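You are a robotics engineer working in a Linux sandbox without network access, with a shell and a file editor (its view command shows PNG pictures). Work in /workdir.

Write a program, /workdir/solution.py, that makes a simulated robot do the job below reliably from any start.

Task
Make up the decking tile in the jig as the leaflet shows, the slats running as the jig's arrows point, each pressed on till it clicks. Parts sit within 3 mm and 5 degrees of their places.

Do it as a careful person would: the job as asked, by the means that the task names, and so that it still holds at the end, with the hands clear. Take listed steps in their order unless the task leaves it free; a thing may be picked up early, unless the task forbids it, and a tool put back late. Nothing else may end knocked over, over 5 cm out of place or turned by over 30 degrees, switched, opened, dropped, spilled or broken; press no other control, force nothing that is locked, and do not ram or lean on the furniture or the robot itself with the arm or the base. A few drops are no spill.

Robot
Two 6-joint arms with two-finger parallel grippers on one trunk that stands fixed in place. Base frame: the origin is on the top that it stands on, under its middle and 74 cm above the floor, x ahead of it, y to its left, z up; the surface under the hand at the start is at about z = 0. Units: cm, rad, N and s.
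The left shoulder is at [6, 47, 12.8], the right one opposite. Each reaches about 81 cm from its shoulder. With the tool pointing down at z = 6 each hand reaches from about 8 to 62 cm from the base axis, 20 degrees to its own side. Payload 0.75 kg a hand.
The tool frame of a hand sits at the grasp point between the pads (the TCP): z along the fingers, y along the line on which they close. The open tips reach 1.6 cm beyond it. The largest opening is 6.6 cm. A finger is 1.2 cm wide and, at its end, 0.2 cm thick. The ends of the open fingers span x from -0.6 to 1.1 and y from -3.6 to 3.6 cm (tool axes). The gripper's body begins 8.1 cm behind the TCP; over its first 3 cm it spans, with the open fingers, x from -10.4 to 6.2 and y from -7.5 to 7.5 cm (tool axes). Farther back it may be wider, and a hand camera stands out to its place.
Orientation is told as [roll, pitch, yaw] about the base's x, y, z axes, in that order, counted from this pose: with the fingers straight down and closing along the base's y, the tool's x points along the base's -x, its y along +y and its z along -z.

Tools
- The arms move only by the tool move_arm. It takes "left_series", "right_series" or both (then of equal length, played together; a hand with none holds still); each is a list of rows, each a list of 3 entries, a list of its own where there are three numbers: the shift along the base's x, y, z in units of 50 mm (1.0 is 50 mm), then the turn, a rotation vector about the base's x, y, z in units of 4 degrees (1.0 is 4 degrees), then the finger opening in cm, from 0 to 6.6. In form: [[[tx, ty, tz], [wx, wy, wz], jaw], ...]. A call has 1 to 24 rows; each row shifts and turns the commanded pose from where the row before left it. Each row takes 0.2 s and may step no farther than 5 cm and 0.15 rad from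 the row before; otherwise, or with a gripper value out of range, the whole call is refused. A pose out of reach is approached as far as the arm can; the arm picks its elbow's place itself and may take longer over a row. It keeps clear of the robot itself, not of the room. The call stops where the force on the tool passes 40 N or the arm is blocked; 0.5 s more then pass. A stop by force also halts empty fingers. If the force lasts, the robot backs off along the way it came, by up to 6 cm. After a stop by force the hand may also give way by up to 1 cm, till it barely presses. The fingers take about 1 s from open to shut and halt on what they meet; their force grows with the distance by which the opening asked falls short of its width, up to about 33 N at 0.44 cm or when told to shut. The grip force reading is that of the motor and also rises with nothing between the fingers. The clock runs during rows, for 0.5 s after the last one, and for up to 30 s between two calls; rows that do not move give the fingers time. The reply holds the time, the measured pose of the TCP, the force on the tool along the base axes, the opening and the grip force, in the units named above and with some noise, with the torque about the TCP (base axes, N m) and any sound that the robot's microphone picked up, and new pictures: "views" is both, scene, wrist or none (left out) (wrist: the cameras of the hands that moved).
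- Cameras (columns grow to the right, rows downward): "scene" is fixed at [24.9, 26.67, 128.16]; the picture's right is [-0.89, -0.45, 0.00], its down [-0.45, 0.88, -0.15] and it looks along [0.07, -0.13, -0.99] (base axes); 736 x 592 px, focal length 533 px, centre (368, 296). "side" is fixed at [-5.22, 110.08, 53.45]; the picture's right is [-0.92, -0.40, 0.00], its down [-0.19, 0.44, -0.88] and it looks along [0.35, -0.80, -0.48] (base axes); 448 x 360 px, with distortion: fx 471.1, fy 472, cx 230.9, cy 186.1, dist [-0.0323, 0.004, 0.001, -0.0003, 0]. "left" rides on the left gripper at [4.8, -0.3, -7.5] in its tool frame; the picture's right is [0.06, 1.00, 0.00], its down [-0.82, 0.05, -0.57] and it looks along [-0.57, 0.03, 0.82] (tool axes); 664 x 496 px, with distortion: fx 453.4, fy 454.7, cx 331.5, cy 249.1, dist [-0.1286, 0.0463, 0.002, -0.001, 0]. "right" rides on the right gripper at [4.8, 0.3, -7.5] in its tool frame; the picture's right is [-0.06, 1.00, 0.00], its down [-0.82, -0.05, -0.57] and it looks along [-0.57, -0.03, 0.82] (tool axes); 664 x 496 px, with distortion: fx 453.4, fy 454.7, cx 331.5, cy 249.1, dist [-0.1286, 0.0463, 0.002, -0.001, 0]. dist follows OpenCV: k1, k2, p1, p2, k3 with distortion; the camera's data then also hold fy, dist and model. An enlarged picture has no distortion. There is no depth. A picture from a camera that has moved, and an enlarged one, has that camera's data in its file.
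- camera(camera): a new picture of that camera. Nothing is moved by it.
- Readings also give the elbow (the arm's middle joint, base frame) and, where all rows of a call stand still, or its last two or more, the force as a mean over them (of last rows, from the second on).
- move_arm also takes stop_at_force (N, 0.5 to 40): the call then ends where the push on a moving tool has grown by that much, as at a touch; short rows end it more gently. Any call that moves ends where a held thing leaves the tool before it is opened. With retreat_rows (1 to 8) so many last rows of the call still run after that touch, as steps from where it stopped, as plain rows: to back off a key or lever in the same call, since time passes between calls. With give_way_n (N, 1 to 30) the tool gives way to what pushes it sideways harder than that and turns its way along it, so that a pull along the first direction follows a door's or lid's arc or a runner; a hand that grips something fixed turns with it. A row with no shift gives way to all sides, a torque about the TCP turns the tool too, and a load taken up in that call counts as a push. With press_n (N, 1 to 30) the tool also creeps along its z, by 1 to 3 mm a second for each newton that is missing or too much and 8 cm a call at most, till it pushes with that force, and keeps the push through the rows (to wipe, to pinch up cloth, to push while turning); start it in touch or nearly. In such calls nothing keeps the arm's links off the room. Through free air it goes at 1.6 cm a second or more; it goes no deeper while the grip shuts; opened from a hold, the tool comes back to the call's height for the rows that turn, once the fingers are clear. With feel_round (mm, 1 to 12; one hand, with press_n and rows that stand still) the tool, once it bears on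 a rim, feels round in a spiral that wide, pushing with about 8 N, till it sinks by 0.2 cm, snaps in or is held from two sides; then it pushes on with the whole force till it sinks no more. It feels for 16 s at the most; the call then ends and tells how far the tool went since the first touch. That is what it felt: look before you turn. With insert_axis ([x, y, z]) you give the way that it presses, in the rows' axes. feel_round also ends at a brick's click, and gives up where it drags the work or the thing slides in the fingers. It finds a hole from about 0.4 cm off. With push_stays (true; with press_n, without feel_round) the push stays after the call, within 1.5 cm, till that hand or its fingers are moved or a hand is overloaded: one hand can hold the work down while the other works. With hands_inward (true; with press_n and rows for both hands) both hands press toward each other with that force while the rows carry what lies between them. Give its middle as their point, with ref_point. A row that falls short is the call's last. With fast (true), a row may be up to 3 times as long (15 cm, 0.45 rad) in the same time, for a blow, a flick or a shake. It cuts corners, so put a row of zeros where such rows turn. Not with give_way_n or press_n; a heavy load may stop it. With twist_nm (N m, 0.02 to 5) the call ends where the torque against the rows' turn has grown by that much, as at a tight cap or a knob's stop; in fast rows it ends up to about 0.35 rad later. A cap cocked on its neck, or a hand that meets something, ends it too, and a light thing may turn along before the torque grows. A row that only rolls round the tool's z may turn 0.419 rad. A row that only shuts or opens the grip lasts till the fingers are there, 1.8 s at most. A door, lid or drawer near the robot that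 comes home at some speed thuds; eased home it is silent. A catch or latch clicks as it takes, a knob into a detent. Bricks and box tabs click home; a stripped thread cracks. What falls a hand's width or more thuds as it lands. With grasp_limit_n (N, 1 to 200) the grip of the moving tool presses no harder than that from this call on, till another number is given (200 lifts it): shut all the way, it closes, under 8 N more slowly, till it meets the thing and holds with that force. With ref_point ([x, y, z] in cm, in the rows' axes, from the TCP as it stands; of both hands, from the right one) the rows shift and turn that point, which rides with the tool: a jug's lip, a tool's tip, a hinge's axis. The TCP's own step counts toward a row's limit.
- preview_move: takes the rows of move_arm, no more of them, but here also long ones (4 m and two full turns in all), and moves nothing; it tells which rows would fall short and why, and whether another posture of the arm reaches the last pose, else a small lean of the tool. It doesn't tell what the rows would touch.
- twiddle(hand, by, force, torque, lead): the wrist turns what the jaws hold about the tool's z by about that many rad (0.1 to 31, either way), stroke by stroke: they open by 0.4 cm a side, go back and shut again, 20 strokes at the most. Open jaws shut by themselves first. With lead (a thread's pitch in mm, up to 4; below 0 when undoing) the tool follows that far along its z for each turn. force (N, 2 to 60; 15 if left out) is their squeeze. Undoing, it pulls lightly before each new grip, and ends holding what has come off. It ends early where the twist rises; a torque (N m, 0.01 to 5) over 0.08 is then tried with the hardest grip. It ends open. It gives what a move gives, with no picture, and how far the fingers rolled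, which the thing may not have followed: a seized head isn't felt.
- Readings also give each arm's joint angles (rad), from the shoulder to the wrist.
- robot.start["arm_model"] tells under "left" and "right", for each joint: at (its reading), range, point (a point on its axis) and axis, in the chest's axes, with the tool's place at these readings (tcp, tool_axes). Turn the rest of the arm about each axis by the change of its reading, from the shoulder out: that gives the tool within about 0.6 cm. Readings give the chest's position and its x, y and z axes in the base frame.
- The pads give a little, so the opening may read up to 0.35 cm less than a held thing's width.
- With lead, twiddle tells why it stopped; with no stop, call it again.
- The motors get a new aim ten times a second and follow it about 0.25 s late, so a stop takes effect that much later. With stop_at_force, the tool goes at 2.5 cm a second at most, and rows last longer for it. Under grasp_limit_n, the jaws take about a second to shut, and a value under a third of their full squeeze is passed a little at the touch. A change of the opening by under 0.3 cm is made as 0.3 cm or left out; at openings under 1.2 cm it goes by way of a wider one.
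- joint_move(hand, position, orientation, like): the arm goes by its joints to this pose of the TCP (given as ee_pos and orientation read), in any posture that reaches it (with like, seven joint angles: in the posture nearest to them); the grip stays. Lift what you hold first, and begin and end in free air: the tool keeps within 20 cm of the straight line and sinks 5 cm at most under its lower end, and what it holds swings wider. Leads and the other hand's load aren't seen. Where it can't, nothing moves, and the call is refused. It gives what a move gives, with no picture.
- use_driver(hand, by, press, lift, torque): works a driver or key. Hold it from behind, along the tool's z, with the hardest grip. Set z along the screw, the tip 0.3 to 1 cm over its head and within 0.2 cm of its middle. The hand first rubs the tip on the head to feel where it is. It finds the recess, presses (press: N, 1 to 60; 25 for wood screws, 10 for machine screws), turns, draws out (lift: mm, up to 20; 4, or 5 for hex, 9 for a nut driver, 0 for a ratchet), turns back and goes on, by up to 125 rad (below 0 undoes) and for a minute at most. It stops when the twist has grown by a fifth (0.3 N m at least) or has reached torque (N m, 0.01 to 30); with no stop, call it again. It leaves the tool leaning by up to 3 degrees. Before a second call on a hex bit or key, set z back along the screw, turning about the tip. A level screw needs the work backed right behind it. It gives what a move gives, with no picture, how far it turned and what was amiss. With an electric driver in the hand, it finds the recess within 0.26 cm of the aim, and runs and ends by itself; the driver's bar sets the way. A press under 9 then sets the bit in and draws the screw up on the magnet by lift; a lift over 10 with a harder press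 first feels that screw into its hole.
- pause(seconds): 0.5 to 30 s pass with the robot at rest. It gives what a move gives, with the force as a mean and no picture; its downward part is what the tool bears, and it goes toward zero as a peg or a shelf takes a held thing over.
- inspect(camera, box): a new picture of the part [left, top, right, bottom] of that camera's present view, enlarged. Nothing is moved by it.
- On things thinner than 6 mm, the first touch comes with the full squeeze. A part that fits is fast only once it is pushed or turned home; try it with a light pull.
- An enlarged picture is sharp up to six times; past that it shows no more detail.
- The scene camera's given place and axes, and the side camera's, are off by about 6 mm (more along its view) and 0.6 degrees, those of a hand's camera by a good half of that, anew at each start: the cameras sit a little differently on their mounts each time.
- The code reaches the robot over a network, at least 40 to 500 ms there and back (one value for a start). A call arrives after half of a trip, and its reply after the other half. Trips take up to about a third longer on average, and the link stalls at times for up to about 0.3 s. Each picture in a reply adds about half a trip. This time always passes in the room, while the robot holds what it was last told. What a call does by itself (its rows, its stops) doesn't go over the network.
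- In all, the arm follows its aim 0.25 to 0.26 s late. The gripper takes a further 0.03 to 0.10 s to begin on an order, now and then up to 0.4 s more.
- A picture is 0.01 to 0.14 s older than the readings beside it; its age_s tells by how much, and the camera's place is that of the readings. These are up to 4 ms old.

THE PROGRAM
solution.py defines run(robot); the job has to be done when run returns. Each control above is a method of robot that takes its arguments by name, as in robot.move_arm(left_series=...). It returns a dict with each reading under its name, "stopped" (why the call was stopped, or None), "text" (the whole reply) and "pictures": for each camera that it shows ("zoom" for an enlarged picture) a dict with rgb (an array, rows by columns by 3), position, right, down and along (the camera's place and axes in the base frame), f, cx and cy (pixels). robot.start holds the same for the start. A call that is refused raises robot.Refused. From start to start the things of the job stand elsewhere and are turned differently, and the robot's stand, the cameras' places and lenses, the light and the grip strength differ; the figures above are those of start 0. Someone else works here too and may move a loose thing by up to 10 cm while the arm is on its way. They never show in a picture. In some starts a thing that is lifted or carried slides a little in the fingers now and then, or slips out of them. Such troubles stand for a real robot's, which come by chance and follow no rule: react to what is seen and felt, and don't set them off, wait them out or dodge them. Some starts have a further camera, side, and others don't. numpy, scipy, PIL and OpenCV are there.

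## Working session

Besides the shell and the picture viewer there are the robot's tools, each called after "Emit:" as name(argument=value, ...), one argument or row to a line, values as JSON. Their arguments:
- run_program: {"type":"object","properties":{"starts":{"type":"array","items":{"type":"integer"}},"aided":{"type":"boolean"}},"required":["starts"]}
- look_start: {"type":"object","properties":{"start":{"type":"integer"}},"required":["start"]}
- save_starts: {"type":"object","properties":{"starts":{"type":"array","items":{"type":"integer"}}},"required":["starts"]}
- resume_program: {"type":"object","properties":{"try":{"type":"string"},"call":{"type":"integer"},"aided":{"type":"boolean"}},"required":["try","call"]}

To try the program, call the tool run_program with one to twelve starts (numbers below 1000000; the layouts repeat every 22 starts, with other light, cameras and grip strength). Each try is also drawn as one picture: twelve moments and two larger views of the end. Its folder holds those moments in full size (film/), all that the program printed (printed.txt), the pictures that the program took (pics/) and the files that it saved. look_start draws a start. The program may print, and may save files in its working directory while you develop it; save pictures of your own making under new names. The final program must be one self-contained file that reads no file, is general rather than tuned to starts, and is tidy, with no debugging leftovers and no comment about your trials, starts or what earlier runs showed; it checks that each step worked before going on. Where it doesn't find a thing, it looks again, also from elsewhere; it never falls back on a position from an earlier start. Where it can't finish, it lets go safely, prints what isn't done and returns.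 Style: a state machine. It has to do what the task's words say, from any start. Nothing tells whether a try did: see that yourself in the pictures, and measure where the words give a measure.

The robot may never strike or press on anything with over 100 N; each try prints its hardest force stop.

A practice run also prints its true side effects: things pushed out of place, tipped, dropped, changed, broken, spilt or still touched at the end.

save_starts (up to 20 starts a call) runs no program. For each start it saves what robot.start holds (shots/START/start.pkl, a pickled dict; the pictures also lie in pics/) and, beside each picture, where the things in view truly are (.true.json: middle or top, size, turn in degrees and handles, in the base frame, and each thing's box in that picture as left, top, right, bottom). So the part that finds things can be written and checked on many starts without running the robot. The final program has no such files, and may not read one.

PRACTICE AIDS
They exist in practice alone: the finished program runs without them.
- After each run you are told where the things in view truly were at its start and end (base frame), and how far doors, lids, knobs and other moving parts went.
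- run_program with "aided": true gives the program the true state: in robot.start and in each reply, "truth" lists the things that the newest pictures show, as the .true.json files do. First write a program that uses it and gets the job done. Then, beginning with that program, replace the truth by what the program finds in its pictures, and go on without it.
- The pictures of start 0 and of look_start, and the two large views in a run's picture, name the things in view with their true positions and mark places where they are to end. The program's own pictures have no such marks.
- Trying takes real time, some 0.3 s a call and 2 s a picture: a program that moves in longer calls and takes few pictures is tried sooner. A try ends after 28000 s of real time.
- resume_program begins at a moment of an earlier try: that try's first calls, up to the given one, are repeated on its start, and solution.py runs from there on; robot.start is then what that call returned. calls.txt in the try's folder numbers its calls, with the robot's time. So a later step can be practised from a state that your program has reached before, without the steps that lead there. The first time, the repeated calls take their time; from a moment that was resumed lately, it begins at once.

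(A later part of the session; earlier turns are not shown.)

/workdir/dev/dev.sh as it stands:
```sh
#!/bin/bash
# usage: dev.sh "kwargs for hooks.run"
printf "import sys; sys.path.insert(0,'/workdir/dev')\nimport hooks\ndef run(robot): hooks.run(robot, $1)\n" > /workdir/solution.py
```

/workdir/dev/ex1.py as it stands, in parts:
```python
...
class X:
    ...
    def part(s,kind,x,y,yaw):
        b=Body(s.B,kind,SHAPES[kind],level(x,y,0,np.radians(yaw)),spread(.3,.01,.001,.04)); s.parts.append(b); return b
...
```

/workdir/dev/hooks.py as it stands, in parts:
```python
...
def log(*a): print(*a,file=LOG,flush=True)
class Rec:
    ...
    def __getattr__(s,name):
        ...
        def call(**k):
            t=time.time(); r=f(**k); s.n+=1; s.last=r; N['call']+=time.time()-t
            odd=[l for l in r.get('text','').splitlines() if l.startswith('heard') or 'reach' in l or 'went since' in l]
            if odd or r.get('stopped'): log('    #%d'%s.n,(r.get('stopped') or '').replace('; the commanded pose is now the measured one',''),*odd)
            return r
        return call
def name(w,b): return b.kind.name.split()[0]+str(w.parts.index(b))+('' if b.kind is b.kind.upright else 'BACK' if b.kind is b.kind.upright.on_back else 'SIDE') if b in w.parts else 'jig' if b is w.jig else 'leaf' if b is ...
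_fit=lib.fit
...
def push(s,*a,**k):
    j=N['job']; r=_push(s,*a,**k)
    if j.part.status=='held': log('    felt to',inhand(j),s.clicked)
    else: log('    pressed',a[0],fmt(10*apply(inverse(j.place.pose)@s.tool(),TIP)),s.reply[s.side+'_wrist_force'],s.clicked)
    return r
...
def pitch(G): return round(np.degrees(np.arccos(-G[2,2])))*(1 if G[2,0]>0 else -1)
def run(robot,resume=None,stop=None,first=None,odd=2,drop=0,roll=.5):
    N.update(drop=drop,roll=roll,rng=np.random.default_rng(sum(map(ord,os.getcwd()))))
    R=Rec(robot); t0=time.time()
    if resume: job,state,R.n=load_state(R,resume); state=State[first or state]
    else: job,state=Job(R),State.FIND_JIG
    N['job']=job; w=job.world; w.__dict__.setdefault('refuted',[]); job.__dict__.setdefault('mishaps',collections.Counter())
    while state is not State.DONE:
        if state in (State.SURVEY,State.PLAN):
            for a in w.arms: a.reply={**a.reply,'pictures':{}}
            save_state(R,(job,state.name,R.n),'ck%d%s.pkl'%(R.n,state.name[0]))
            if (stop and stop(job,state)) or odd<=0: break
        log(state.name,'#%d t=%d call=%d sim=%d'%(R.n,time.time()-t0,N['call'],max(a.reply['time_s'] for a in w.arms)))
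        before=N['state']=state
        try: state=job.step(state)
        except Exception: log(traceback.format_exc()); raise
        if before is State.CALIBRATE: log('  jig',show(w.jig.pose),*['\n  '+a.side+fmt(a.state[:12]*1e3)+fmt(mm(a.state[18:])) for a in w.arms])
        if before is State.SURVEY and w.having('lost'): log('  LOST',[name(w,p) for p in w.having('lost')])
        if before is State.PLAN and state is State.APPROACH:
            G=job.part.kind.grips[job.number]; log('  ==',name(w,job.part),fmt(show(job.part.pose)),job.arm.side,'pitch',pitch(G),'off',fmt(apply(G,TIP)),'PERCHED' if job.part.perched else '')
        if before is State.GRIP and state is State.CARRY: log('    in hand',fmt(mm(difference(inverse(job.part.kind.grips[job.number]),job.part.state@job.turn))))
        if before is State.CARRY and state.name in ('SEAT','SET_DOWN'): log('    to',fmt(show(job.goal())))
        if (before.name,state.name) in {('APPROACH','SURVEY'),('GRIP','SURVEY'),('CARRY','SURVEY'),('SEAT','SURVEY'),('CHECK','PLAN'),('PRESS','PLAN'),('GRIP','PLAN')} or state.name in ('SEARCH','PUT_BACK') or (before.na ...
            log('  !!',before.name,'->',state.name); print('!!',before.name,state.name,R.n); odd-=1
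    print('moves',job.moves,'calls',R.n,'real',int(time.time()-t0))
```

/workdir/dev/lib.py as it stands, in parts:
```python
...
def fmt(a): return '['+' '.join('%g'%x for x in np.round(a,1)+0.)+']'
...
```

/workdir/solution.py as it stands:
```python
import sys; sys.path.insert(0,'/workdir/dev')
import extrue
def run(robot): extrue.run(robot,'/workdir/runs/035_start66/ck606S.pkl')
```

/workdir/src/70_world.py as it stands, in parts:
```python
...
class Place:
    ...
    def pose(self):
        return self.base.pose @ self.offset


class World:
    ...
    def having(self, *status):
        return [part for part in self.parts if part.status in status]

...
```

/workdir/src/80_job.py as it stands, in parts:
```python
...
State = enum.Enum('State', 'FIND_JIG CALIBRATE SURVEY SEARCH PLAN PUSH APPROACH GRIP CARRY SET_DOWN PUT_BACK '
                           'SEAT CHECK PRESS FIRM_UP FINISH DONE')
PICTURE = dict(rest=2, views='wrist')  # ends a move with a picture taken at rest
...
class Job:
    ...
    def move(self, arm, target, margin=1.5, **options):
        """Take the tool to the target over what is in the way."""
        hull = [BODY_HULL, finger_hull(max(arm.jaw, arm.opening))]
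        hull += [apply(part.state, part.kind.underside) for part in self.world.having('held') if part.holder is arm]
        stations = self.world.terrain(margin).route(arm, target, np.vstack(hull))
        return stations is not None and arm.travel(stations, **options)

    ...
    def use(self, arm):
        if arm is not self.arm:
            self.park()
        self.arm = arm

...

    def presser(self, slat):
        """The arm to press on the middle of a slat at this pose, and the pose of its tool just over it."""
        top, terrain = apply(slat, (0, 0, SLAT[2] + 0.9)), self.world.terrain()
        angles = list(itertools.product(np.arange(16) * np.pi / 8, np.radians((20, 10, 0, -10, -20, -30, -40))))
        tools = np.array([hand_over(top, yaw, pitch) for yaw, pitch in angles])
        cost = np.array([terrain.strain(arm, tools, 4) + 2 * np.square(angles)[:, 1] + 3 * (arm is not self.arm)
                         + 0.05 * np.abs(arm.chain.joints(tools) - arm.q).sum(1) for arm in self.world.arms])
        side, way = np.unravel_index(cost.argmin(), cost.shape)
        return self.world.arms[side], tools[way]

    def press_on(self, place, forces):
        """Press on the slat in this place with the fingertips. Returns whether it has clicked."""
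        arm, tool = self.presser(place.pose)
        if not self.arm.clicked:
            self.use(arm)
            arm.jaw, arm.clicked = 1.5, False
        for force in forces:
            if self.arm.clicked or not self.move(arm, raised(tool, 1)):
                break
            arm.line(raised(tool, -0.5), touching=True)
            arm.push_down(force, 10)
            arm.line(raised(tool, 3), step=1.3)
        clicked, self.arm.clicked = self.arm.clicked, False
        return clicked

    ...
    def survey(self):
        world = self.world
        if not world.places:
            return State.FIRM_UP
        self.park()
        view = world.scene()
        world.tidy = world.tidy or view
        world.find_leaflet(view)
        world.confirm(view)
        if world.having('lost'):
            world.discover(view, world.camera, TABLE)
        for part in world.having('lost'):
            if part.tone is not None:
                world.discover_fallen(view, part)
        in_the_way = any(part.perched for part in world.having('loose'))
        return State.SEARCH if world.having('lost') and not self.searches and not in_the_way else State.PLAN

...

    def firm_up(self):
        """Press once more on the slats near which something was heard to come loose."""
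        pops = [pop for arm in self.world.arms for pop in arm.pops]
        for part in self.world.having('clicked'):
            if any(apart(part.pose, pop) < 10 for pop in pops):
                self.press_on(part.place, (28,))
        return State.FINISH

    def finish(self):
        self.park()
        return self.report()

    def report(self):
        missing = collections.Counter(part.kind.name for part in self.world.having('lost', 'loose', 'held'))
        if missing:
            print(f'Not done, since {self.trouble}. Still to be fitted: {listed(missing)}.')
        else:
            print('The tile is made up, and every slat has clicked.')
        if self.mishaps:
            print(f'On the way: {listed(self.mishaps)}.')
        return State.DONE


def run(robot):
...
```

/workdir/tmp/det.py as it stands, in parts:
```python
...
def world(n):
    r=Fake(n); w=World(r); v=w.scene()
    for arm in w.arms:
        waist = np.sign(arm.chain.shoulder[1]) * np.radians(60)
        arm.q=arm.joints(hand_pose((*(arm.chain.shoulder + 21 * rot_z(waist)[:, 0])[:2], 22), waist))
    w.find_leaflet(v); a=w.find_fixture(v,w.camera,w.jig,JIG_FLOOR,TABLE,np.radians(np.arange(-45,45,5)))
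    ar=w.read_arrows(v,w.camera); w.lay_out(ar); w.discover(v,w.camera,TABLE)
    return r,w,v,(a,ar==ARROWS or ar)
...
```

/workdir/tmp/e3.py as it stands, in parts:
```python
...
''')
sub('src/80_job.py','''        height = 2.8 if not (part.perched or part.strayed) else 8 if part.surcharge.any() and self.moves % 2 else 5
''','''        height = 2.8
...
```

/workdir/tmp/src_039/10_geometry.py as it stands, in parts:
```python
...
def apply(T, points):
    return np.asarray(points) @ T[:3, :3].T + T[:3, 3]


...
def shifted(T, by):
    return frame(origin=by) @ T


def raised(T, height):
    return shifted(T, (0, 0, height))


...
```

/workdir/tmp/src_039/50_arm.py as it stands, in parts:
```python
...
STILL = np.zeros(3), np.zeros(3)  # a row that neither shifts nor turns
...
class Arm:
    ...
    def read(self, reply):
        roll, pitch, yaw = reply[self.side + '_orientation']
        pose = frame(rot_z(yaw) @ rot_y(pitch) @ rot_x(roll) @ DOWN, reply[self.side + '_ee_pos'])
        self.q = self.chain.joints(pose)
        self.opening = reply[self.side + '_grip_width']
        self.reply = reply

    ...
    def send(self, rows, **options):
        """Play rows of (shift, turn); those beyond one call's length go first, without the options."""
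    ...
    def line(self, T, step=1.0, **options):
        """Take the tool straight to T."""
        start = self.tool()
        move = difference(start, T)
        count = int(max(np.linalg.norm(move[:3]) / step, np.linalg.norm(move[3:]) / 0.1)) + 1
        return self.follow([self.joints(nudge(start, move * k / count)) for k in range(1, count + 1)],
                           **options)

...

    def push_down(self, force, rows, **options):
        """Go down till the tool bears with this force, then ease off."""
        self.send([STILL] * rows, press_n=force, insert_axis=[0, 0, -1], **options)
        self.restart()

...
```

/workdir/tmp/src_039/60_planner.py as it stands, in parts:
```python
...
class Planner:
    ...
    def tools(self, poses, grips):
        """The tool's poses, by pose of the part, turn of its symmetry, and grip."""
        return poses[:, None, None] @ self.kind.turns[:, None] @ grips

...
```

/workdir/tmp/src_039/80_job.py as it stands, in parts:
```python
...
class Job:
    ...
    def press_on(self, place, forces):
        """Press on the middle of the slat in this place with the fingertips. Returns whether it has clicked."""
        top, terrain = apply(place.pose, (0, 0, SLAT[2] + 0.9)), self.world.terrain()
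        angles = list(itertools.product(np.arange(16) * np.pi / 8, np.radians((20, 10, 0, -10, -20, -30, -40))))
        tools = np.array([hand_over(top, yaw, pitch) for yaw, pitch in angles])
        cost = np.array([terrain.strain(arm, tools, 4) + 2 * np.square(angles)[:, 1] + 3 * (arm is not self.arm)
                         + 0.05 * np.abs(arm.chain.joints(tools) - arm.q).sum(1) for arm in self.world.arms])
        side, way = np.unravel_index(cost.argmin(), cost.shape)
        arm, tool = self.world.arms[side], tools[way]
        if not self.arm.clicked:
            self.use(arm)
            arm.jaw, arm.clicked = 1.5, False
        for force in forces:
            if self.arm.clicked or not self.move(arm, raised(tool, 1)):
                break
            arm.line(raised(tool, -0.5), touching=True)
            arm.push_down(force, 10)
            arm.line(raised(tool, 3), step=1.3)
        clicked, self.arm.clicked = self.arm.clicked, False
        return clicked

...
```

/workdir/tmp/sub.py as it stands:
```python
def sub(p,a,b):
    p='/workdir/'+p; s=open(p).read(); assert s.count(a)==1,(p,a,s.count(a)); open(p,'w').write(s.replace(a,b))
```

```bash
cd /workdir && cp tmp/src_039/*.py src/
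python - <<'E'
p='/workdir/dev/hooks.py'; s=open(p).read()
s=s.replace("""            return r
        return call
""","""            tr=r.get('truth'); tr=tr['things'] if isinstance(tr,dict) else tr or []
            if 'job' in N and len(N['job'].world.having('seated'))==5:
                for t in tr:
                    if t['name']=='tile mat' and t['centre'][2]>2:
                        c=np.array(t['centre'][:2]); J=N['job'].world.jig.pose[:2,3]; key=tuple(np.sign(c-J).astype(int).tolist()); old=N.setdefault('mats',{}).get(key)
                        if old is not None and (old!=c).any():
                            j=N['job']; pl=j.place
                            where='' if pl is None or pl.base is j.world.jig else '%s %s at %s'%(j.arm.side,j.part.kind.name,fmt(pl.pose[:2,3]-J))
                            log('    MATS',N['state'].name,'jaw',j.arm.jaw,key,fmt(10*(c-old)),'->',fmt(c),where)
                        N['mats'][key]=c
            return r
        return call
""")
open(p,'w').write(s)
E
dev/dev.sh "stop=lambda j,s: j.moves>=40, odd=12"
```

```text
(no output)
```

Emit:
run_program(
  starts=[200,217,212,201],
  aided=true,
)

```text
start 200: the program ran to its end; ended at 1136 s after 479 calls; force stops 0; side effects: none; picture: runs/041_start200/film.png
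truly, at the start (base frame, cm): corner joiner middle [54.7, 29.7, 0.9], turned 150.0 degrees; tile mat middle [25.2, 43.9, 1.1], turned -38.0 degrees; tile mat middle [20.7, 21.3, 1.1], turned -62.0 degrees; tile mat middle [41.4, 22.2, 1.1], turned -101.0 degrees; tile mat middle [46.1, 44.8, 1.1], turned 13.0 degrees; dark slat middle [11.4, -13.0, 0.9], turned -26.0 degrees; pale slat middle [29.7, -39.5, 0.9], turned -89.0 degrees; dark slat middle [37.1, -41.8, 0.9], turned -90.0 degrees; dark slat middle [69.0, -30.7, 0.9], turned 177.0 degrees; pale slat middle [52.3, -20.8, 0.9], turned 86.0 degrees; dark slat middle [18.9, -35.0, 0.9], turned -120.0 degrees; dark slat middle [27.6, -21.8, 0.9], turned -84.0 degrees; pale slat middle [43.6, -26.3, 0.9], turned -68.0 degrees; dark slat middle [40.1, -54.5, 0.9], turned -4.0 degrees; dark slat middle [52.6, -37.2, 0.9], turned -5.0 degrees; pale slat middle [34.9, -22.5, 0.9], turned -80.0 degrees
truly, at the end (base frame, cm): corner joiner middle [37.4, -0.1, 1.8], turned 180.0 degrees; tile mat middle [43.6, 6.0, 2.5], turned 0.0 degrees; tile mat middle [31.2, -6.4, 2.5], turned -180.0 degrees; tile mat middle [43.6, -6.4, 2.5], turned -90.0 degrees; tile mat middle [31.2, 6.1, 2.5], turned 90.0 degrees; dark slat middle [43.6, 10.1, 3.8], turned 180.0 degrees; pale slat middle [43.6, 6.0, 3.8], turned 0.0 degrees; dark slat middle [31.2, -10.5, 3.8], turned 180.0 degrees; dark slat middle [43.6, 1.9, 3.8], turned 180.0 degrees; pale slat middle [43.6, -6.4, 3.8], turned 90.0 degrees; dark slat middle [27.1, 6.1, 3.8], turned 90.0 degrees; dark slat middle [39.5, -6.4, 3.8], turned -90.0 degrees; pale slat middle [31.2, 6.1, 3.8], turned -90.0 degrees; dark slat middle [35.3, 6.1, 3.8], turned -90.0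 degrees; dark slat middle [47.7, -6.4, 3.8], turned 90.0 degrees; pale slat middle [31.2, -6.4, 3.8], turned 0.0 degrees
!! CHECK PLAN 349
The tile is made up, and every slat has clicked.
On the way: a dark slat did not go into its place (1 x).
moves 21 calls 479 real 910

start 217: the program ran to its end; ended at 1292 s after 503 calls; force stops 0; side effects: none; picture: runs/041_start217/film.png
truly, at the start (base frame, cm): corner joiner middle [51.7, 37.6, 0.9], turned 0.0 degrees; tile mat middle [23.0, 54.7, 1.1], turned -139.0 degrees; tile mat middle [-0.5, 25.9, 1.1], turned 53.0 degrees; tile mat middle [25.8, 35.5, 1.1], turned -86.0 degrees; tile mat middle [48.9, 50.4, 1.1], turned 8.0 degrees; dark slat middle [3.2, -11.8, 0.9], turned -2.0 degrees; pale slat middle [19.1, -33.3, 0.9], turned -98.0 degrees; dark slat middle [25.2, -28.1, 0.9], turned -92.0 degrees; dark slat middle [61.5, -28.0, 0.9], turned 90.0 degrees; pale slat middle [36.0, -12.5, 0.9], turned -106.0 degrees; dark slat middle [-2.2, -23.6, 0.9], turned -75.0 degrees; dark slat middle [16.2, -10.7, 0.9], turned -74.0 degrees; pale slat middle [49.6, -22.4, 0.9], turned -2.0 degrees; dark slat middle [32.4, -29.0, 0.9], turned -99.0 degrees; dark slat middle [53.5, -32.2, 0.9], turned -92.0 degrees; pale slat middle [29.0, -10.5, 0.9], turned -88.0 degrees
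truly, at the end (base frame, cm): corner joiner middle [27.5, 9.9, 1.8], turned 0.0 degrees; tile mat middle [33.7, 3.7, 2.5], turned -90.0 degrees; tile mat middle [21.2, 3.6, 2.5], turned -180.0 degrees; tile mat middle [21.2, 16.0, 2.5], turned -90.0 degrees; tile mat middle [33.9, 16.1, 2.5], turned 0.0 degrees; dark slat middle [25.3, 16.1, 3.8], turned -90.0 degrees; pale slat middle [21.2, 16.0, 3.8], turned 90.0 degrees; dark slat middle [21.2, 7.7, 3.8], turned 180.0 degrees; dark slat middle [33.9, 12.0, 3.8], turned 0.0 degrees; pale slat middle [21.2, 3.6, 3.8], turned -180.0 degrees; dark slat middle [33.9, 20.2, 3.8], turned -180.0 degrees; dark slat middle [29.6, 3.7, 3.8], turned -90.0 degrees; pale slat middle [33.9, 16.1, 3.8], turned 0.0 degrees; dark slat middle [17.1, 16.0, 3.8], turned -89.0 degrees; dark slat middle [37.8, 3.6, 3.8], turned 90.0 degrees; pale slat middle [33.7, 3.7, 3.8], turned 90.0 degrees
The tile is made up, and every slat has clicked.
moves 24 calls 503 real 993

start 212: the program ran to its end; ended at 1276 s after 485 calls; force stops 0; side effects: none; picture: runs/041_start212/film.png
truly, at the start (base frame, cm): corner joiner middle [58.9, 24.0, 0.9], turned 50.0 degrees; tile mat middle [16.3, 31.6, 1.1], turned 55.0 degrees; tile mat middle [16.0, 12.8, 1.1], turned -64.0 degrees; tile mat middle [49.3, 10.1, 1.1], turned 178.0 degrees; tile mat middle [37.6, 26.7, 1.1], turned 70.0 degrees; dark slat middle [12.6, -13.9, 0.9], turned -39.0 degrees; pale slat middle [29.5, -46.2, 0.9], turned -166.0 degrees; dark slat middle [39.0, -59.5, 0.9], turned -115.0 degrees; dark slat middle [64.3, -36.0, 0.9], turned 8.0 degrees; pale slat middle [53.2, -32.6, 0.9], turned -86.0 degrees; dark slat middle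 [19.8, -58.1, 0.9], turned -37.0 degrees; dark slat middle [21.0, -29.9, 0.9], turned -74.0 degrees; pale slat middle [42.9, -31.1, 0.9], turned -88.0 degrees; dark slat middle [51.5, -49.0, 0.9], turned -177.0 degrees; dark slat middle [67.9, -47.0, 0.9], turned -106.0 degrees; pale slat middle [29.3, -34.6, 0.9], turned -82.0 degrees
truly, at the end (base frame, cm): corner joiner middle [37.4, -10.1, 1.8], turned -90.0 degrees; tile mat middle [43.8, -16.4, 2.5], turned 90.0 degrees; tile mat middle [31.2, -3.8, 2.5], turned 90.0 degrees; tile mat middle [43.6, -4.0, 2.5], turned 180.0 degrees; tile mat middle [31.2, -16.3, 2.5], turned 0.0 degrees; dark slat middle [27.1, -3.8, 3.8], turned -90.0 degrees; pale slat middle [43.6, -4.0, 3.8], turned 0.0 degrees; dark slat middle [47.9, -16.4, 3.8], turned -90.0 degrees; dark slat middle [35.3, -3.8, 3.8], turned 90.0 degrees; pale slat middle [43.8, -16.4, 3.8], turned -90.0 degrees; dark slat middle [31.2, -12.2, 3.8], turned 0.0 degrees; dark slat middle [39.7, -16.4, 3.8], turned -90.0 degrees; pale slat middle [31.2, -16.3, 3.8], turned 0.0 degrees; dark slat middle [31.2, -20.4, 3.8], turned -180.0 degrees; dark slat middle [43.6, 0.1, 3.8], turned 180.0 degrees; pale slat middle [31.2, -3.8, 3.8], turned -90.0 degrees
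!! CHECK PLAN 119
The tile is made up, and every slat has clicked.
On the way: a mat did not go into its place (1 x).
moves 22 calls 485 real 1008

start 201: the program ran to its end; ended at 1538 s after 537 calls; force stops 0; side effects: none; picture: runs/041_start201/film.png
truly, at the start (base frame, cm): corner joiner middle [51.3, 35.8, 0.9], turned -40.0 degrees; tile mat middle [23.2, 50.5, 1.1], turned -167.0 degrees; tile mat middle [15.4, 27.4, 1.1], turned 91.0 degrees; tile mat middle [30.3, 32.7, 1.1], turned -89.0 degrees; tile mat middle [50.0, 57.4, 1.1], turned -81.0 degrees; dark slat middle [18.5, 5.8, 0.9], turned 104.0 degrees; pale slat middle [22.6, -21.4, 0.9], turned -85.0 degrees; dark slat middle [8.1, -14.3, 0.9], turned 89.0 degrees; dark slat middle [67.1, -18.6, 0.9], turned 44.0 degrees; pale slat middle [31.8, -29.9, 0.9], turned -101.0 degrees; dark slat middle [9.2, -30.5, 0.9], turned 83.0 degrees; dark slat middle [29.8, -14.3, 0.9], turned -95.0 degrees; pale slat middle [44.1, -15.1, 0.9], turned -89.0 degrees; dark slat middle [70.1, -31.4, 0.9], turned -38.0 degrees; dark slat middle [46.3, -36.7, 0.9], turned 114.0 degrees; pale slat middle [38.4, -15.2, 0.9], turned -88.0 degrees
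truly, at the end (base frame, cm): corner joiner middle [37.5, 9.9, 1.8], turned -1.0 degrees; tile mat middle [43.7, 3.7, 2.5], turned -90.0 degrees; tile mat middle [31.2, 3.7, 2.5], turned 180.0 degrees; tile mat middle [43.9, 16.1, 2.5], turned 0.0 degrees; tile mat middle [31.4, 16.1, 2.5], turned -90.0 degrees; dark slat middle [27.3, 16.1, 3.8], turned 90.0 degrees; pale slat middle [31.4, 16.1, 3.8], turned -90.0 degrees; dark slat middle [43.9, 20.2, 3.8], turned 180.0 degrees; dark slat middle [47.8, 3.7, 3.8], turned 90.0 degrees; pale slat middle [31.2, 3.7, 3.8], turned 180.0 degrees; dark slat middle [43.9, 12.0, 3.8], turned 180.0 degrees; dark slat middle [31.2, -0.4, 3.8], turned 180.0 degrees; pale slat middle [43.9, 16.1, 3.8], turned 0.0 degrees; dark slat middle [35.5, 16.1, 3.8], turned 90.0 degrees; dark slat middle [39.6, 3.7, 3.8], turned -90.0 degrees; pale slat middle [43.7, 3.7, 3.8], turned -90.0 degrees
!! APPROACH SURVEY 70
!! APPROACH SURVEY 155
!! CHECK PLAN 230
The tile is made up, and every slat has clicked.
On the way: a pale slat did not go into its place (1 x).
moves 29 calls 537 real 1186
```

```bash
cd /workdir; for s in 200 217 212; do echo == $s; grep -E "MATS|pressed" runs/041_start$s/log.txt | sed 's/    //;s/MATS //;s/jaw //;s/ slat at//;s/ True//' | cut -c1-110 | head -48; done
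```

```text
== 200
SEAT 0.0 (-1, -1) [-1 0] -> [31.2 -6.3] right pale [-6.2 -6.4]
PRESS 1.5 (-1, -1) [2 3] -> [31.4 -6] right pale [-6.3 -6.4]
PRESS 1.5 (-1, 1) [0 1] -> [31.2 6.4] right pale [-6.3 -6.4]
pressed 26 [1 4 17.4] [-3.0, -4.3, 29.5]
PRESS 1.5 (-1, -1) [0 -1] -> [31.4 -6.1] right pale [-6.3 -6.4]
PRESS 1.5 (1, -1) [1 0] -> [43.9 -6.1] right pale [6.4 -6.2]
pressed 26 [3.9 -2.9 18.7] [-6.8, -7.4, 27.6]
PRESS 1.5 (1, -1) [-1 0] -> [43.8 -6.1] right pale [6.4 -6.2]
SEAT 5.0 (-1, 1) [1 0] -> [31.3 6.4] right pale [-6.4 6.3]
pressed 26 [7.7 -4.5 19.3] [-1.8, -5.9, 28.1]
PRESS 1.5 (-1, -1) [0 -2] -> [31.4 -6.3] right pale [-6.4 6.3]
PRESS 1.5 (1, -1) [0 -1] -> [43.8 -6.2] right pale [-6.4 6.3]
PRESS 1.5 (-1, 1) [-1 -3] -> [31.2 6.1] right pale [-6.4 6.3]
PRESS 1.5 (1, 1) [1 0] -> [43.9 6.3] left pale [6.3 6.4]
pressed 26 [3.5 -3.2 18.1] [-5.4, 2.9, 29.3]
PRESS 1.5 (1, 1) [-1 0] -> [43.8 6.3] left pale [6.3 6.4]
SEAT 5.0 (-1, -1) [-3 0] -> [31.1 -6.3] right dark [2.2 -6.2]
SEAT 5.0 (1, -1) [1 0] -> [43.9 -6.2] right dark [2.2 -6.2]
SEAT 5.0 (1, -1) [-1 0] -> [43.8 -6.2] right dark [2.2 -6.2]
PRESS 1.5 (-1, -1) [1 0] -> [31.2 -6.3] right dark [2.3 -6.2]
PRESS 1.5 (1, -1) [1 1] -> [43.9 -6.1] right dark [2.3 -6.2]
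PRESS 1.5 (-1, 1) [0 1] -> [31.2 6.2] right dark [2.3 -6.2]
pressed 26 [1 0.4 17.2] [-4.1, -4.6, 27.9]
PRESS 1.5 (-1, -1) [1 2] -> [31.3 -6.1] right dark [-6.3 -10.5]
PRESS 1.5 (-1, 1) [0 1] -> [31.2 6.3] right dark [-6.3 -10.5]
pressed 26 [1.5 2.7 18.2] [-2.2, -2.7, 27.2]
PRESS 1.5 (-1, -1) [0 1] -> [31.3 -6] right dark [-6.3 -2.2]
PRESS 1.5 (-1, 1) [0 1] -> [31.2 6.4] right dark [-6.3 -2.2]
pressed 26 [1.3 0.9 17.5] [-3.3, -4.9, 27.5]
PRESS 1.5 (-1, -1) [0 -1] -> [31.3 -6.1] right dark [-6.3 -2.2]
SEAT 5.0 (1, 1) [1 0] -> [43.9 6.3] right dark [-10.5 6.2]
SEAT 5.0 (-1, 1) [2 -1] -> [31.4 6.3] right dark [-10.5 6.2]
PRESS 1.5 (-1, -1) [0 -1] -> [31.3 -6.2] left dark [-10.3 6.2]
PRESS 1.5 (-1, 1) [1 -1] -> [31.5 6.2] left dark [-10.3 6.2]
pressed 26 [-1.7 -2.1 17.3] [-3.3, 4.8, 27.6]
PRESS 1.5 (-1, 1) [-1 0] -> [31.4 6.2] left dark [-10.3 6.2]
pressed 26 [6.8 -6.5 21.4] [-2.3, -3.5, 28.5]
PRESS 1.5 (1, 1) [-1 0] -> [43.8 6.3] right dark [10.4 -6.2]
PRESS 1.5 (-1, -1) [-1 -1] -> [31.2 -6.3] right dark [10.4 -6.2]
PRESS 1.5 (1, -1) [-3 -3] -> [43.6 -6.4] right dark [10.4 -6.2]
PRESS 1.5 (1, -1) [0 1] -> [43.6 -6.3] right dark [-2.1 6.2]
PRESS 1.5 (-1, 1) [0 1] -> [31.4 6.3] right dark [-2.1 6.2]
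pressed 26 [8.4 -3.8 20] [-2.7, -6.3, 26.9]
PRESS 1.5 (-1, -1) [0 -1] -> [31.2 -6.4] right dark [-2.1 6.2]
PRESS 1.5 (-1, 1) [-2 -3] -> [31.2 6] right dark [-2.1 6.2]
PRESS 1.5 (1, 1) [1 -1] -> [43.9 6.2] left dark [6.2 10.4]
pressed 26 [0.4 -1.1 17.3] [-5.5, 4.7, 27.4]
PRESS 1.5 (1, 1) [0 -1] -> [43.9 6.1] left dark [6.2 10.4]
== 217
PRESS 1.5 (-1, -1) [0 3] -> [21.4 4] right pale [-6 -6.4]
PRESS 1.5 (-1, 1) [0 1] -> [21.3 16.4] right pale [-6 -6.4]
pressed 26 [-0.7 3.8 18.1] [-0.8, -3.8, 28.5]
PRESS 1.5 (-1, -1) [0 -1] -> [21.4 3.9] right pale [-6 -6.4]
PRESS 1.5 (1, -1) [1 2] -> [33.9 3.9] right pale [6.4 -6.3]
pressed 26 [6.3 -2 19.1] [-1.4, -2.8, 29.8]
PRESS 1.5 (1, -1) [-2 -3] -> [33.7 3.6] right pale [6.4 -6.3]
PRESS 1.5 (-1, -1) [-1 0] -> [21.3 3.9] right pale [6.4 -6.3]
PRESS 1.5 (1, 1) [0 1] -> [33.8 16.4] right pale [6.4 -6.3]
pressed 26 [11.5 -2.3 20.7] [0.1, 1.8, 27.0]
PRESS 1.5 (-1, -1) [0 -3] -> [21.3 3.6] right pale [-6.3 6.3]
PRESS 1.5 (-1, 1) [-1 -3] -> [21.2 16.1] right pale [-6.3 6.3]
PRESS 1.5 (1, 1) [0 -1] -> [33.8 16.3] right pale [-6.3 6.3]
PRESS 1.5 (1, 1) [1 -2] -> [33.9 16.1] left pale [6.3 6.4]
pressed 26 [2.9 -2.2 17.4] [-4.8, 4.6, 27.2]
SEAT 5.0 (1, -1) [1 1] -> [33.8 3.7] right dark [-6.1 -10.5]
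SEAT 5.0 (-1, -1) [0 4] -> [21.3 4] right dark [-6.1 -10.5]
SEAT 5.0 (-1, 1) [0 3] -> [21.2 16.4] right dark [-6.1 -10.5]
SEAT 5.0 (1, 1) [-1 1] -> [33.8 16.2] right dark [-6.1 -10.5]
SEAT 5.0 (-1, -1) [0 -1] -> [21.3 3.9] right dark [-6.1 -10.5]
PRESS 1.5 (-1, -1) [0 1] -> [21.3 4] right dark [-6.1 -10.5]
pressed 26 [0.9 0.2 18.6] [-2.3, -6.4, 29.0]
PRESS 1.5 (-1, -1) [0 -1] -> [21.3 3.9] right dark [-6.1 -10.5]
PRESS 1.5 (1, -1) [1 2] -> [33.9 3.9] right dark [2.3 -6.3]
PRESS 1.5 (1, 1) [0 1] -> [33.8 16.3] right dark [2.3 -6.3]
pressed 26 [3.9 0.1 19.7] [-2.1, -7.4, 29.9]
PRESS 1.5 (1, -1) [-1 -1] -> [33.8 3.8] right dark [2.3 -6.3]
SEAT 5.0 (1, -1) [-2 -1] -> [33.6 3.7] right dark [10.4 -6.2]
SEAT 5.0 (-1, -1) [-1 0] -> [21.2 3.9] right dark [10.4 -6.2]
PRESS 1.5 (1, -1) [1 2] -> [33.7 3.9] right dark [10.4 -6.3]
PRESS 1.5 (1, 1) [0 1] -> [33.8 16.4] right dark [10.4 -6.3]
pressed 26 [8.5 -4.6 20.8] [0.3, 0.0, 28.5]
PRESS 1.5 (1, -1) [-1 -2] -> [33.6 3.7] right dark [10.4 -6.3]
PRESS 1.5 (-1, -1) [0 -2] -> [21.2 3.7] left dark [-6.2 -2.1]
PRESS 1.5 (-1, 1) [0 -1] -> [21.2 16.3] left dark [-6.2 -2.1]
PRESS 1.5 (1, 1) [0 -1] -> [33.8 16.3] left dark [-6.2 -2.1]
pressed 26 [0.9 -2.9 17.7] [-0.9, 3.7, 27.3]
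SEAT 5.0 (-1, 1) [0 -1] -> [21.2 16.2] left dark [-10.5 6.4]
PRESS 1.5 (-1, -1) [0 -1] -> [21.2 3.6] left dark [-10.5 6.3]
PRESS 1.5 (-1, 1) [1 -1] -> [21.3 16.1] left dark [-10.5 6.3]
pressed 26 [-1.1 0.3 17.9] [-2.1, 7.4, 30.9]
PRESS 1.5 (-1, 1) [0 2] -> [21.3 16.3] right dark [-2.1 6.2]
pressed 26 [10.8 -4.3 23] [-0.7, -4.3, 23.2] False
PRESS 1.5 (1, -1) [1 0] -> [33.7 3.7] right dark [-2.1 6.2]
PRESS 1.5 (-1, 1) [-1 -3] -> [21.2 16] right dark [-2.1 6.2]
PRESS 1.5 (1, 1) [0 -1] -> [33.8 16.2] left dark [6.4 2.3]
pressed 26 [1 -0.4 17.5] [-3.3, 4.2, 28.2]
PRESS 1.5 (1, 1) [1 -1] -> [33.9 16.1] left dark [6.3 10.4]
== 212
PRESS 1.5 (1, -1) [1 1] -> [43.9 -16.1] right pale [6.3 -6.2]
pressed 26 [0.7 -2 18] [-4.5, -4.6, 28.2]
PRESS 1.5 (1, -1) [-1 0] -> [43.8 -16.1] right pale [6.3 -6.2]
PRESS 1.5 (-1, 1) [1 0] -> [31.4 -3.6] right pale [-6.2 6.4]
pressed 26 [0.6 -1.1 18] [-5.8, -8.6, 29.2]
PRESS 1.5 (-1, -1) [1 1] -> [31.4 -16] right pale [-6.3 -6.1]
pressed 26 [0.3 0.9 17.7] [-4.5, -4.8, 28.4]
PRESS 1.5 (-1, -1) [0 -1] -> [31.4 -16.1] right pale [-6.3 -6.1]
PRESS 1.5 (1, 1) [1 1] -> [43.9 -3.6] right pale [6.2 6.4]
pressed 26 [3.3 3.8 18.9] [-2.7, -1.8, 31.1]
PRESS 1.5 (1, -1) [0 -2] -> [43.8 -16.3] right pale [6.2 6.4]
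PRESS 1.5 (-1, 1) [-1 -1] -> [31.3 -3.7] right pale [6.2 6.4]
PRESS 1.5 (1, 1) [-2 -3] -> [43.7 -3.9] right pale [6.2 6.4]
PRESS 1.5 (-1, -1) [-1 -1] -> [31.3 -16.2] right pale [6.2 6.4]
PRESS 1.5 (1, -1) [1 0] -> [43.9 -16.3] right dark [2.2 -6.2]
PRESS 1.5 (1, 1) [0 1] -> [43.7 -3.8] right dark [2.2 -6.2]
pressed 26 [1.6 -0.6 18] [-4.8, -4.8, 27.0]
SEAT 5.0 (1, -1) [-3 0] -> [43.6 -16.3] right dark [10.5 -6.2]
SEAT 5.0 (-1, -1) [-2 0] -> [31.1 -16.2] right dark [10.5 -6.2]
PRESS 1.5 (1, -1) [2 2] -> [43.8 -16.1] right dark [10.5 -6.2]
PRESS 1.5 (1, 1) [0 1] -> [43.7 -3.7] right dark [10.5 -6.2]
pressed 26 [2.5 -3.5 18] [-1.3, -1.1, 29.4]
SEAT 5.0 (-1, 1) [0 1] -> [31.3 -3.6] right dark [-6.3 -10.3]
SEAT 5.0 (-1, -1) [1 2] -> [31.2 -16] right dark [-6.3 -10.3]
SEAT 5.0 (-1, -1) [0 -1] -> [31.2 -16.1] right dark [-6.3 -10.3]
PRESS 1.5 (-1, -1) [0 1] -> [31.2 -16] right dark [-6.3 -10.3]
pressed 26 [1 1.9 17.5] [-3.7, -4.7, 27.0]
PRESS 1.5 (-1, -1) [0 -1] -> [31.2 -16.1] right dark [-6.3 -10.3]
SEAT 5.0 (-1, -1) [0 -3] -> [31.2 -16.4] right dark [-6.3 -2.1]
SEAT 5.0 (-1, -1) [0 1] -> [31.2 -16.3] right dark [-6.3 -2.1]
PRESS 1.5 (-1, -1) [2 2] -> [31.4 -16.1] right dark [-6.3 -2.1]
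pressed 26 [2.3 2.1 18.2] [-2.4, -3.7, 28.0]
PRESS 1.5 (1, 1) [2 1] -> [43.9 -3.6] right dark [6.3 2.3]
pressed 26 [1.3 1.8 19.4] [-5.7, -3.6, 31.4]
SEAT 5.0 (-1, 1) [0 -1] -> [31.3 -3.7] right dark [-10.4 6.3]
PRESS 1.5 (-1, 1) [0 1] -> [31.3 -3.6] right dark [-10.4 6.3]
pressed 26 [2.6 0.5 17.8] [-2.7, -9.4, 27.4]
PRESS 1.5 (-1, 1) [1 0] -> [31.4 -3.6] right dark [-2.1 6.3]
pressed 26 [0.9 -2.5 18.5] [-5.3, -5.4, 28.1]
SEAT 5.0 (1, -1) [0 -3] -> [43.8 -16.4] right dark [6.3 10.4]
SEAT 5.0 (-1, 1) [-1 -1] -> [31.3 -3.7] right dark [6.3 10.4]
SEAT 5.0 (1, 1) [-2 -4] -> [43.7 -4] right dark [6.3 10.4]
SEAT 5.0 (-1, -1) [-1 -1] -> [31.3 -16.2] right dark [6.3 10.4]
SEAT 5.0 (-1, 1) [-1 -1] -> [31.2 -3.8] right dark [6.3 10.4]
SEAT 5.0 (1, 1) [-1 0] -> [43.6 -4] right dark [6.3 10.4]
SEAT 5.0 (-1, -1) [-1 -1] -> [31.2 -16.3] right dark [6.3 10.4]
PRESS 1.5 (1, 1) [2 3] -> [43.8 -3.7] right dark [6.3 10.3]
pressed 26 [5.8 7.1 20.3] [-3.2, -3.0, 28.7]
```

```bash
cd /workdir/tmp && python - <<'E'
from sub import sub
sub('src/80_job.py',"""    def press_on(self, place, forces):
        \"\"\"Press on the middle of the slat in this place with the fingertips. Returns whether it has clicked.\"\"\"
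        top, terrain = apply(place.pose, (0, 0, SLAT[2] + 0.9)), self.world.terrain()
""","""    def presser(self, slat):
        \"\"\"The arm to press on the middle of a slat at this pose, and the pose of its tool just over it.\"\"\"
        top, terrain = apply(slat, (0, 0, SLAT[2] + 0.9)), self.world.terrain()
""")
sub('src/80_job.py',"""        arm, tool = self.world.arms[side], tools[way]
""","""        return self.world.arms[side], tools[way]

    def press_on(self, place, forces):
        \"\"\"Press on the slat in this place with the fingertips. Returns whether it has clicked.\"\"\"
        arm, tool = self.presser(place.pose)
""")
sub('src/80_job.py',"PRESS FIRM_UP FINISH","PRESS FIRM_UP SNUG_UP FINISH")
sub('src/80_job.py',"""                self.press_on(part.place, (28,))
        return State.FINISH
""","""                self.press_on(part.place, (28,))
        return State.SNUG_UP

    def snug_up(self):
        \"\"\"Pressing shifts the mats within their play: stroke each one lightly back against the jig's walls.\"\"\"
        for slat in self.world.having('clicked'):
            if slat.kind is PALE:
                outward = (slat.pose - self.world.jig.pose)[:3, 3] * (1, 1, 0) / MAT_CENTRE
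                arm, tool = self.presser(shifted(slat.pose, -0.4 * outward))
                self.use(arm)
                arm.jaw = 0.0
                if self.move(arm, raised(tool, 1)):
                    arm.line(raised(tool, -0.5), touching=True)
                    arm.push_down(5, 5)
                    arm.push_down(5, 6, 0.2 * outward)
                    arm.line(raised(shifted(arm.tool(), outward), 3), step=1.3)
        return State.FINISH
""")
sub('src/50_arm.py','''    def push_down(self, force, rows, **options):
        """Go down till the tool bears with this force, then ease off."""
        self.send([STILL] * rows, press_n=force''','''    def push_down(self, force, rows, shift=STILL[0], **options):
        """Go down till the tool bears with this force, and keep that up for so many rows of this shift."""
        self.send([(shift, STILL[1])] * rows, press_n=force''')
E
cd /workdir; python - <<'E'
p='/workdir/dev/hooks.py'; s=open(p).read()
s=s.replace("""    if j.part.status=='held': log('    felt to'""","""    if N['state'] is State.SNUG_UP: log('    snug',s.side,pitch(s.tool()),fmt(10*(apply(s.tool(),TIP)-j.world.jig.pose[:3,3])),s.reply[s.side+'_wrist_force'])
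    elif j.part.status=='held': log('    felt to'""")
s=s.replace("""def run(robot,resume=None""","""def last_ck():
    st=os.getcwd().split('start')[-1]; d=sorted(glob.glob('/workdir/runs/0[34][15]_start'+st))[-1]
    return max(glob.glob(d+'/ck*S.pkl'),key=lambda f:int(f.split('ck')[-1][:-5]))
def run(robot,resume=None""")
open(p,'w').write(s)
E
dev/dev.sh "resume=hooks.last_ck(), odd=3"; for d in runs/041_start*; do echo $d $(ls $d | grep -E '^ck.*S' | sed 's/ck//;s/S.pkl//' | sort -n | tail -1); done
```

```text
runs/041_start200 477
runs/041_start201 535
runs/041_start212 483
runs/041_start217 501
```

Emit:
resume_program(
  try="035_start66",
  call=606,
  aided=true,
)

```text
start 66: the program ran to its end; ended at 1845 s after 22 calls; force stops 0; side effects: none; picture: runs/042_start66/film.png
truly, at the start (base frame, cm): corner joiner middle [36.5, 43.6, 0.9], turned -63.0 degrees; tile mat middle [34.1, 58.9, 1.1], turned 76.0 degrees; tile mat middle [16.4, 27.3, 1.1], turned -120.0 degrees; tile mat middle [41.3, 31.1, 1.1], turned 5.0 degrees; tile mat middle [60.2, 47.6, 1.1], turned 56.0 degrees; dark slat middle [25.5, -12.3, 0.9], turned -87.0 degrees; pale slat middle [5.0, -24.4, 0.9], turned -135.0 degrees; dark slat middle [41.1, -32.9, 0.9], turned 91.0 degrees; dark slat middle [68.3, -15.6, 0.9], turned 32.0 degrees; pale slat middle [51.8, -11.8, 0.9], turned -96.0 degrees; dark slat middle [24.0, -26.9, 0.9], turned -71.0 degrees; dark slat middle [33.1, -13.1, 0.9], turned 78.0 degrees; pale slat middle [44.4, -12.2, 0.9], turned -103.0 degrees; dark slat middle [10.1, -5.7, 0.9], turned 66.0 degrees; dark slat middle [71.7, -31.8, 0.9], turned -54.0 degrees; pale slat middle [17.8, 9.5, 0.9], turned 88.0 degrees
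truly, at the end (base frame, cm): tile mat middle [31.1, 16.4, 2.5], turned 90.0 degrees; tile mat middle [31.2, 3.6, 2.5], turned -180.0 degrees; tile mat middle [43.8, 16.1, 2.5], turned 0.0 degrees; tile mat middle [43.7, 3.6, 2.5], turned 90.0 degrees; dark slat middle [39.6, 3.6, 3.8], turned -90.0 degrees; pale slat middle [43.8, 16.1, 3.8], turned 180.0 degrees; dark slat middle [35.2, 16.4, 3.8], turned 90.0 degrees; dark slat middle [47.8, 3.6, 3.8], turned 90.0 degrees; pale slat middle [43.7, 3.6, 3.8], turned -90.0 degrees; dark slat middle [31.2, -0.5, 3.8], turned 0.0 degrees; dark slat middle [27.0, 16.4, 3.8], turned 90.0 degrees; pale slat middle [31.2, 3.6, 3.8], turned -180.0 degrees; dark slat middle [43.9, 20.2, 3.8], turned 0.0 degrees; dark slat middle [43.8, 12.0, 3.8], turned 180.0 degrees; pale slat middle [31.1, 16.4, 3.8], turned 90.0 degrees; dark slat middle [31.1, 7.7, 3.8], turned 0.0 degrees
The tile is made up, and every slat has clicked.
moves 33 calls 628 real 34
```

```bash
cd /workdir; cut -c1-110 runs/042_start66/log.txt
```

```text
SURVEY #606 t=0 call=0 sim=1797
FIRM_UP #606 t=0 call=0 sim=1797
SNUG_UP #606 t=0 call=0 sim=1797
    snug left 0 [-58.2 -58 33.1] [-1.2, 1.6, 12.3]
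    snug left 0 [-58.9 -60.4 32.9] [-3.3, 13.4, 6.0]
    snug left -10 [56.9 -61.5 34.4] [0.3, -1.0, 10.3]
    MATS SNUG_UP jaw 0.0 (1, -1) [1 0] -> [43.7 3.6] left dark slat at [6.4 2]
    snug left -10 [67.3 -73.5 34.8] [-10.1, 10.8, 5.7]
    snug left 0 [60 59 33.2] [0.1, 0.2, 11.6]
    snug left 0 [60.1 58.8 33.3] [-12.5, 4.4, 8.0]
    MATS SNUG_UP jaw 0.0 (1, 1) [0 1] -> [43.9 16.1] left dark slat at [6.4 2]
    snug left 0 [-57.7 58.1 32.9] [-1.0, 0.3, 13.1]
    MATS SNUG_UP jaw 0.0 (-1, 1) [-1 2] -> [31.1 16.3] left dark slat at [6.4 2]
    MATS SNUG_UP jaw 0.0 (1, 1) [-1 0] -> [43.8 16.1] left dark slat at [6.4 2]
    snug left -1 [-64.7 67.9 33] [7.8, -8.6, 8.3]
    MATS SNUG_UP jaw 0.0 (-1, 1) [0 1] -> [31.1 16.4] left dark slat at [6.4 2]
FINISH #626 t=30 call=29 sim=1837
```

```bash
cd /workdir/tmp && python - <<'E'
from sub import sub
sub('src/80_job.py',"""                    arm.push_down(5, 6, 0.2 * outward)
                    arm.line(raised(shifted(arm.tool(), outward), 3), step=1.3)
        return State.FINISH
""","""                    for way in ((0, 0.3, 0), (0.3, -0.2, 0)):  # toward one wall, then along it
                        arm.push_down(5, 6, way * outward)
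                    arm.line(raised(shifted(arm.tool(), 0.5 * outward), 3), step=1.3)
        return State.FIRM_UP
""")
sub('src/80_job.py',"""        return State.SNUG_UP

    def snug_up""","""        return State.FINISH

    def snug_up""")
sub('src/80_job.py',"""        if not world.places:
            return State.FIRM_UP""","""        if not world.places:
            return State.SNUG_UP""")
sub('src/80_job.py',"PRESS FIRM_UP SNUG_UP FINISH","PRESS SNUG_UP FIRM_UP FINISH")
p='/workdir/src/80_job.py'; s=open(p).read()
a=s.index('    def firm_up'); b=s.index('    def snug_up'); c=s.index('    def finish')
open(p,'w').write(s[:a]+s[b:c]+s[a:b]+s[c:])
E
sed -n '/def snug_up/,/def finish/p' ../src/80_job.py
```

```text
    def snug_up(self):
        """Pressing shifts the mats within their play: stroke each one lightly back against the jig's walls."""
        for slat in self.world.having('clicked'):
            if slat.kind is PALE:
                outward = (slat.pose - self.world.jig.pose)[:3, 3] * (1, 1, 0) / MAT_CENTRE
                arm, tool = self.presser(shifted(slat.pose, -0.4 * outward))
                self.use(arm)
                arm.jaw = 0.0
                if self.move(arm, raised(tool, 1)):
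                    arm.line(raised(tool, -0.5), touching=True)
                    arm.push_down(5, 5)
                    for way in ((0, 0.3, 0), (0.3, -0.2, 0)):  # toward one wall, then along it
                        arm.push_down(5, 6, way * outward)
                    arm.line(raised(shifted(arm.tool(), 0.5 * outward), 3), step=1.3)
        return State.FIRM_UP

    def firm_up(self):
        """Press once more on the slats near which something was heard to come loose."""
        pops = [pop for arm in self.world.arms for pop in arm.pops]
        for part in self.world.having('clicked'):
            if any(apart(part.pose, pop) < 10 for pop in pops):
                self.press_on(part.place, (28,))
        return State.FINISH

    def finish(self):
```

Emit:
resume_program(
  try="035_start66",
  call=606,
  aided=true,
)

```text
start 66: the program ran to its end; ended at 1854 s after 26 calls; force stops 0; side effects: none; picture: runs/043_start66/film.png
truly, at the start (base frame, cm): corner joiner middle [36.5, 43.6, 0.9], turned -63.0 degrees; tile mat middle [34.1, 58.9, 1.1], turned 76.0 degrees; tile mat middle [16.4, 27.3, 1.1], turned -120.0 degrees; tile mat middle [41.3, 31.1, 1.1], turned 5.0 degrees; tile mat middle [60.2, 47.6, 1.1], turned 56.0 degrees; dark slat middle [25.5, -12.3, 0.9], turned -87.0 degrees; pale slat middle [5.0, -24.4, 0.9], turned -135.0 degrees; dark slat middle [41.1, -32.9, 0.9], turned 91.0 degrees; dark slat middle [68.3, -15.6, 0.9], turned 32.0 degrees; pale slat middle [51.8, -11.8, 0.9], turned -96.0 degrees; dark slat middle [24.0, -26.9, 0.9], turned -71.0 degrees; dark slat middle [33.1, -13.1, 0.9], turned 78.0 degrees; pale slat middle [44.4, -12.2, 0.9], turned -103.0 degrees; dark slat middle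 [10.1, -5.7, 0.9], turned 66.0 degrees; dark slat middle [71.7, -31.8, 0.9], turned -54.0 degrees; pale slat middle [17.8, 9.5, 0.9], turned 88.0 degrees
truly, at the end (base frame, cm): tile mat middle [31.1, 16.4, 2.5], turned 90.0 degrees; tile mat middle [31.2, 3.7, 2.5], turned 180.0 degrees; tile mat middle [43.9, 16.3, 2.5], turned 0.0 degrees; tile mat middle [43.8, 3.7, 2.5], turned 90.0 degrees; dark slat middle [39.7, 3.7, 3.8], turned -90.0 degrees; pale slat middle [43.9, 16.3, 3.8], turned 180.0 degrees; dark slat middle [35.2, 16.4, 3.8], turned 90.0 degrees; dark slat middle [47.9, 3.7, 3.8], turned 90.0 degrees; pale slat middle [43.8, 3.7, 3.8], turned -90.0 degrees; dark slat middle [31.2, -0.4, 3.8], turned 0.0 degrees; dark slat middle [27.0, 16.4, 3.8], turned 90.0 degrees; pale slat middle [31.2, 3.7, 3.8], turned -180.0 degrees; dark slat middle [43.9, 20.4, 3.8], turned 0.0 degrees; dark slat middle [43.8, 12.2, 3.8], turned 180.0 degrees; pale slat middle [31.1, 16.4, 3.8], turned 90.0 degrees; dark slat middle [31.2, 7.8, 3.8], turned 0.0 degrees
The tile is made up, and every slat has clicked.
moves 33 calls 632 real 38
```

```bash
cd /workdir; cut -c1-70 runs/043_start66/log.txt
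```

```text
SURVEY #606 t=0 call=0 sim=1797
SNUG_UP #606 t=0 call=0 sim=1797
    snug left 0 [-58.2 -58 33.1] [-1.2, 1.6, 12.3]
    snug left 0 [-53.6 -69.3 33] [-5.5, 13.3, 6.5]
    MATS SNUG_UP jaw 0.0 (-1, -1) [-1 1] -> [31.1 3.7] left dark slat 
    snug left -1 [-64.4 -61.6 33.2] [8.7, -9.6, 8.3]
    snug left -10 [58.1 -62.3 34.4] [-0.8, -0.1, 10.6]
    MATS SNUG_UP jaw 0.0 (1, -1) [1 0] -> [43.7 3.6] left dark slat at
    snug left -11 [63.9 -74 34.7] [-8.7, 11.5, 6.7]
    snug left -11 [65.6 -75.9 34.5] [-12.3, 9.6, 7.5]
    MATS SNUG_UP jaw 0.0 (1, 1) [0 1] -> [43.9 16.1] left dark slat at
    MATS SNUG_UP jaw 0.0 (1, -1) [1 0] -> [43.8 3.6] left dark slat at
    snug left 0 [59.8 58.5 33.2] [0.3, -0.6, 12.1]
    MATS SNUG_UP jaw 0.0 (1, 1) [-2 3] -> [43.7 16.4] left dark slat a
    MATS SNUG_UP jaw 0.0 (1, -1) [0 1] -> [43.8 3.7] left dark slat at
    snug left -1 [56.7 65.5 33.1] [8.2, -10.3, 7.0]
    MATS SNUG_UP jaw 0.0 (-1, -1) [1 0] -> [31.2 3.7] left dark slat a
    MATS SNUG_UP jaw 0.0 (1, 1) [2 -1] -> [43.9 16.3] left dark slat a
    snug left 1 [72.2 60.8 33.4] [-10.4, 5.6, 6.0]
    snug left 0 [-59.6 57.3 32.8] [1.9, -1.6, 11.7]
    MATS SNUG_UP jaw 0.0 (-1, 1) [-1 3] -> [31.1 16.4] left dark slat 
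    snug left -1 [-62.3 67.3 33.1] [5.6, -10.3, 6.8]
    snug left -1 [-63.2 68 33.1] [9.9, -4.0, 8.7]
FIRM_UP #630 t=35 call=35 sim=1846
FINISH #630 t=35 call=35 sim=1846
```

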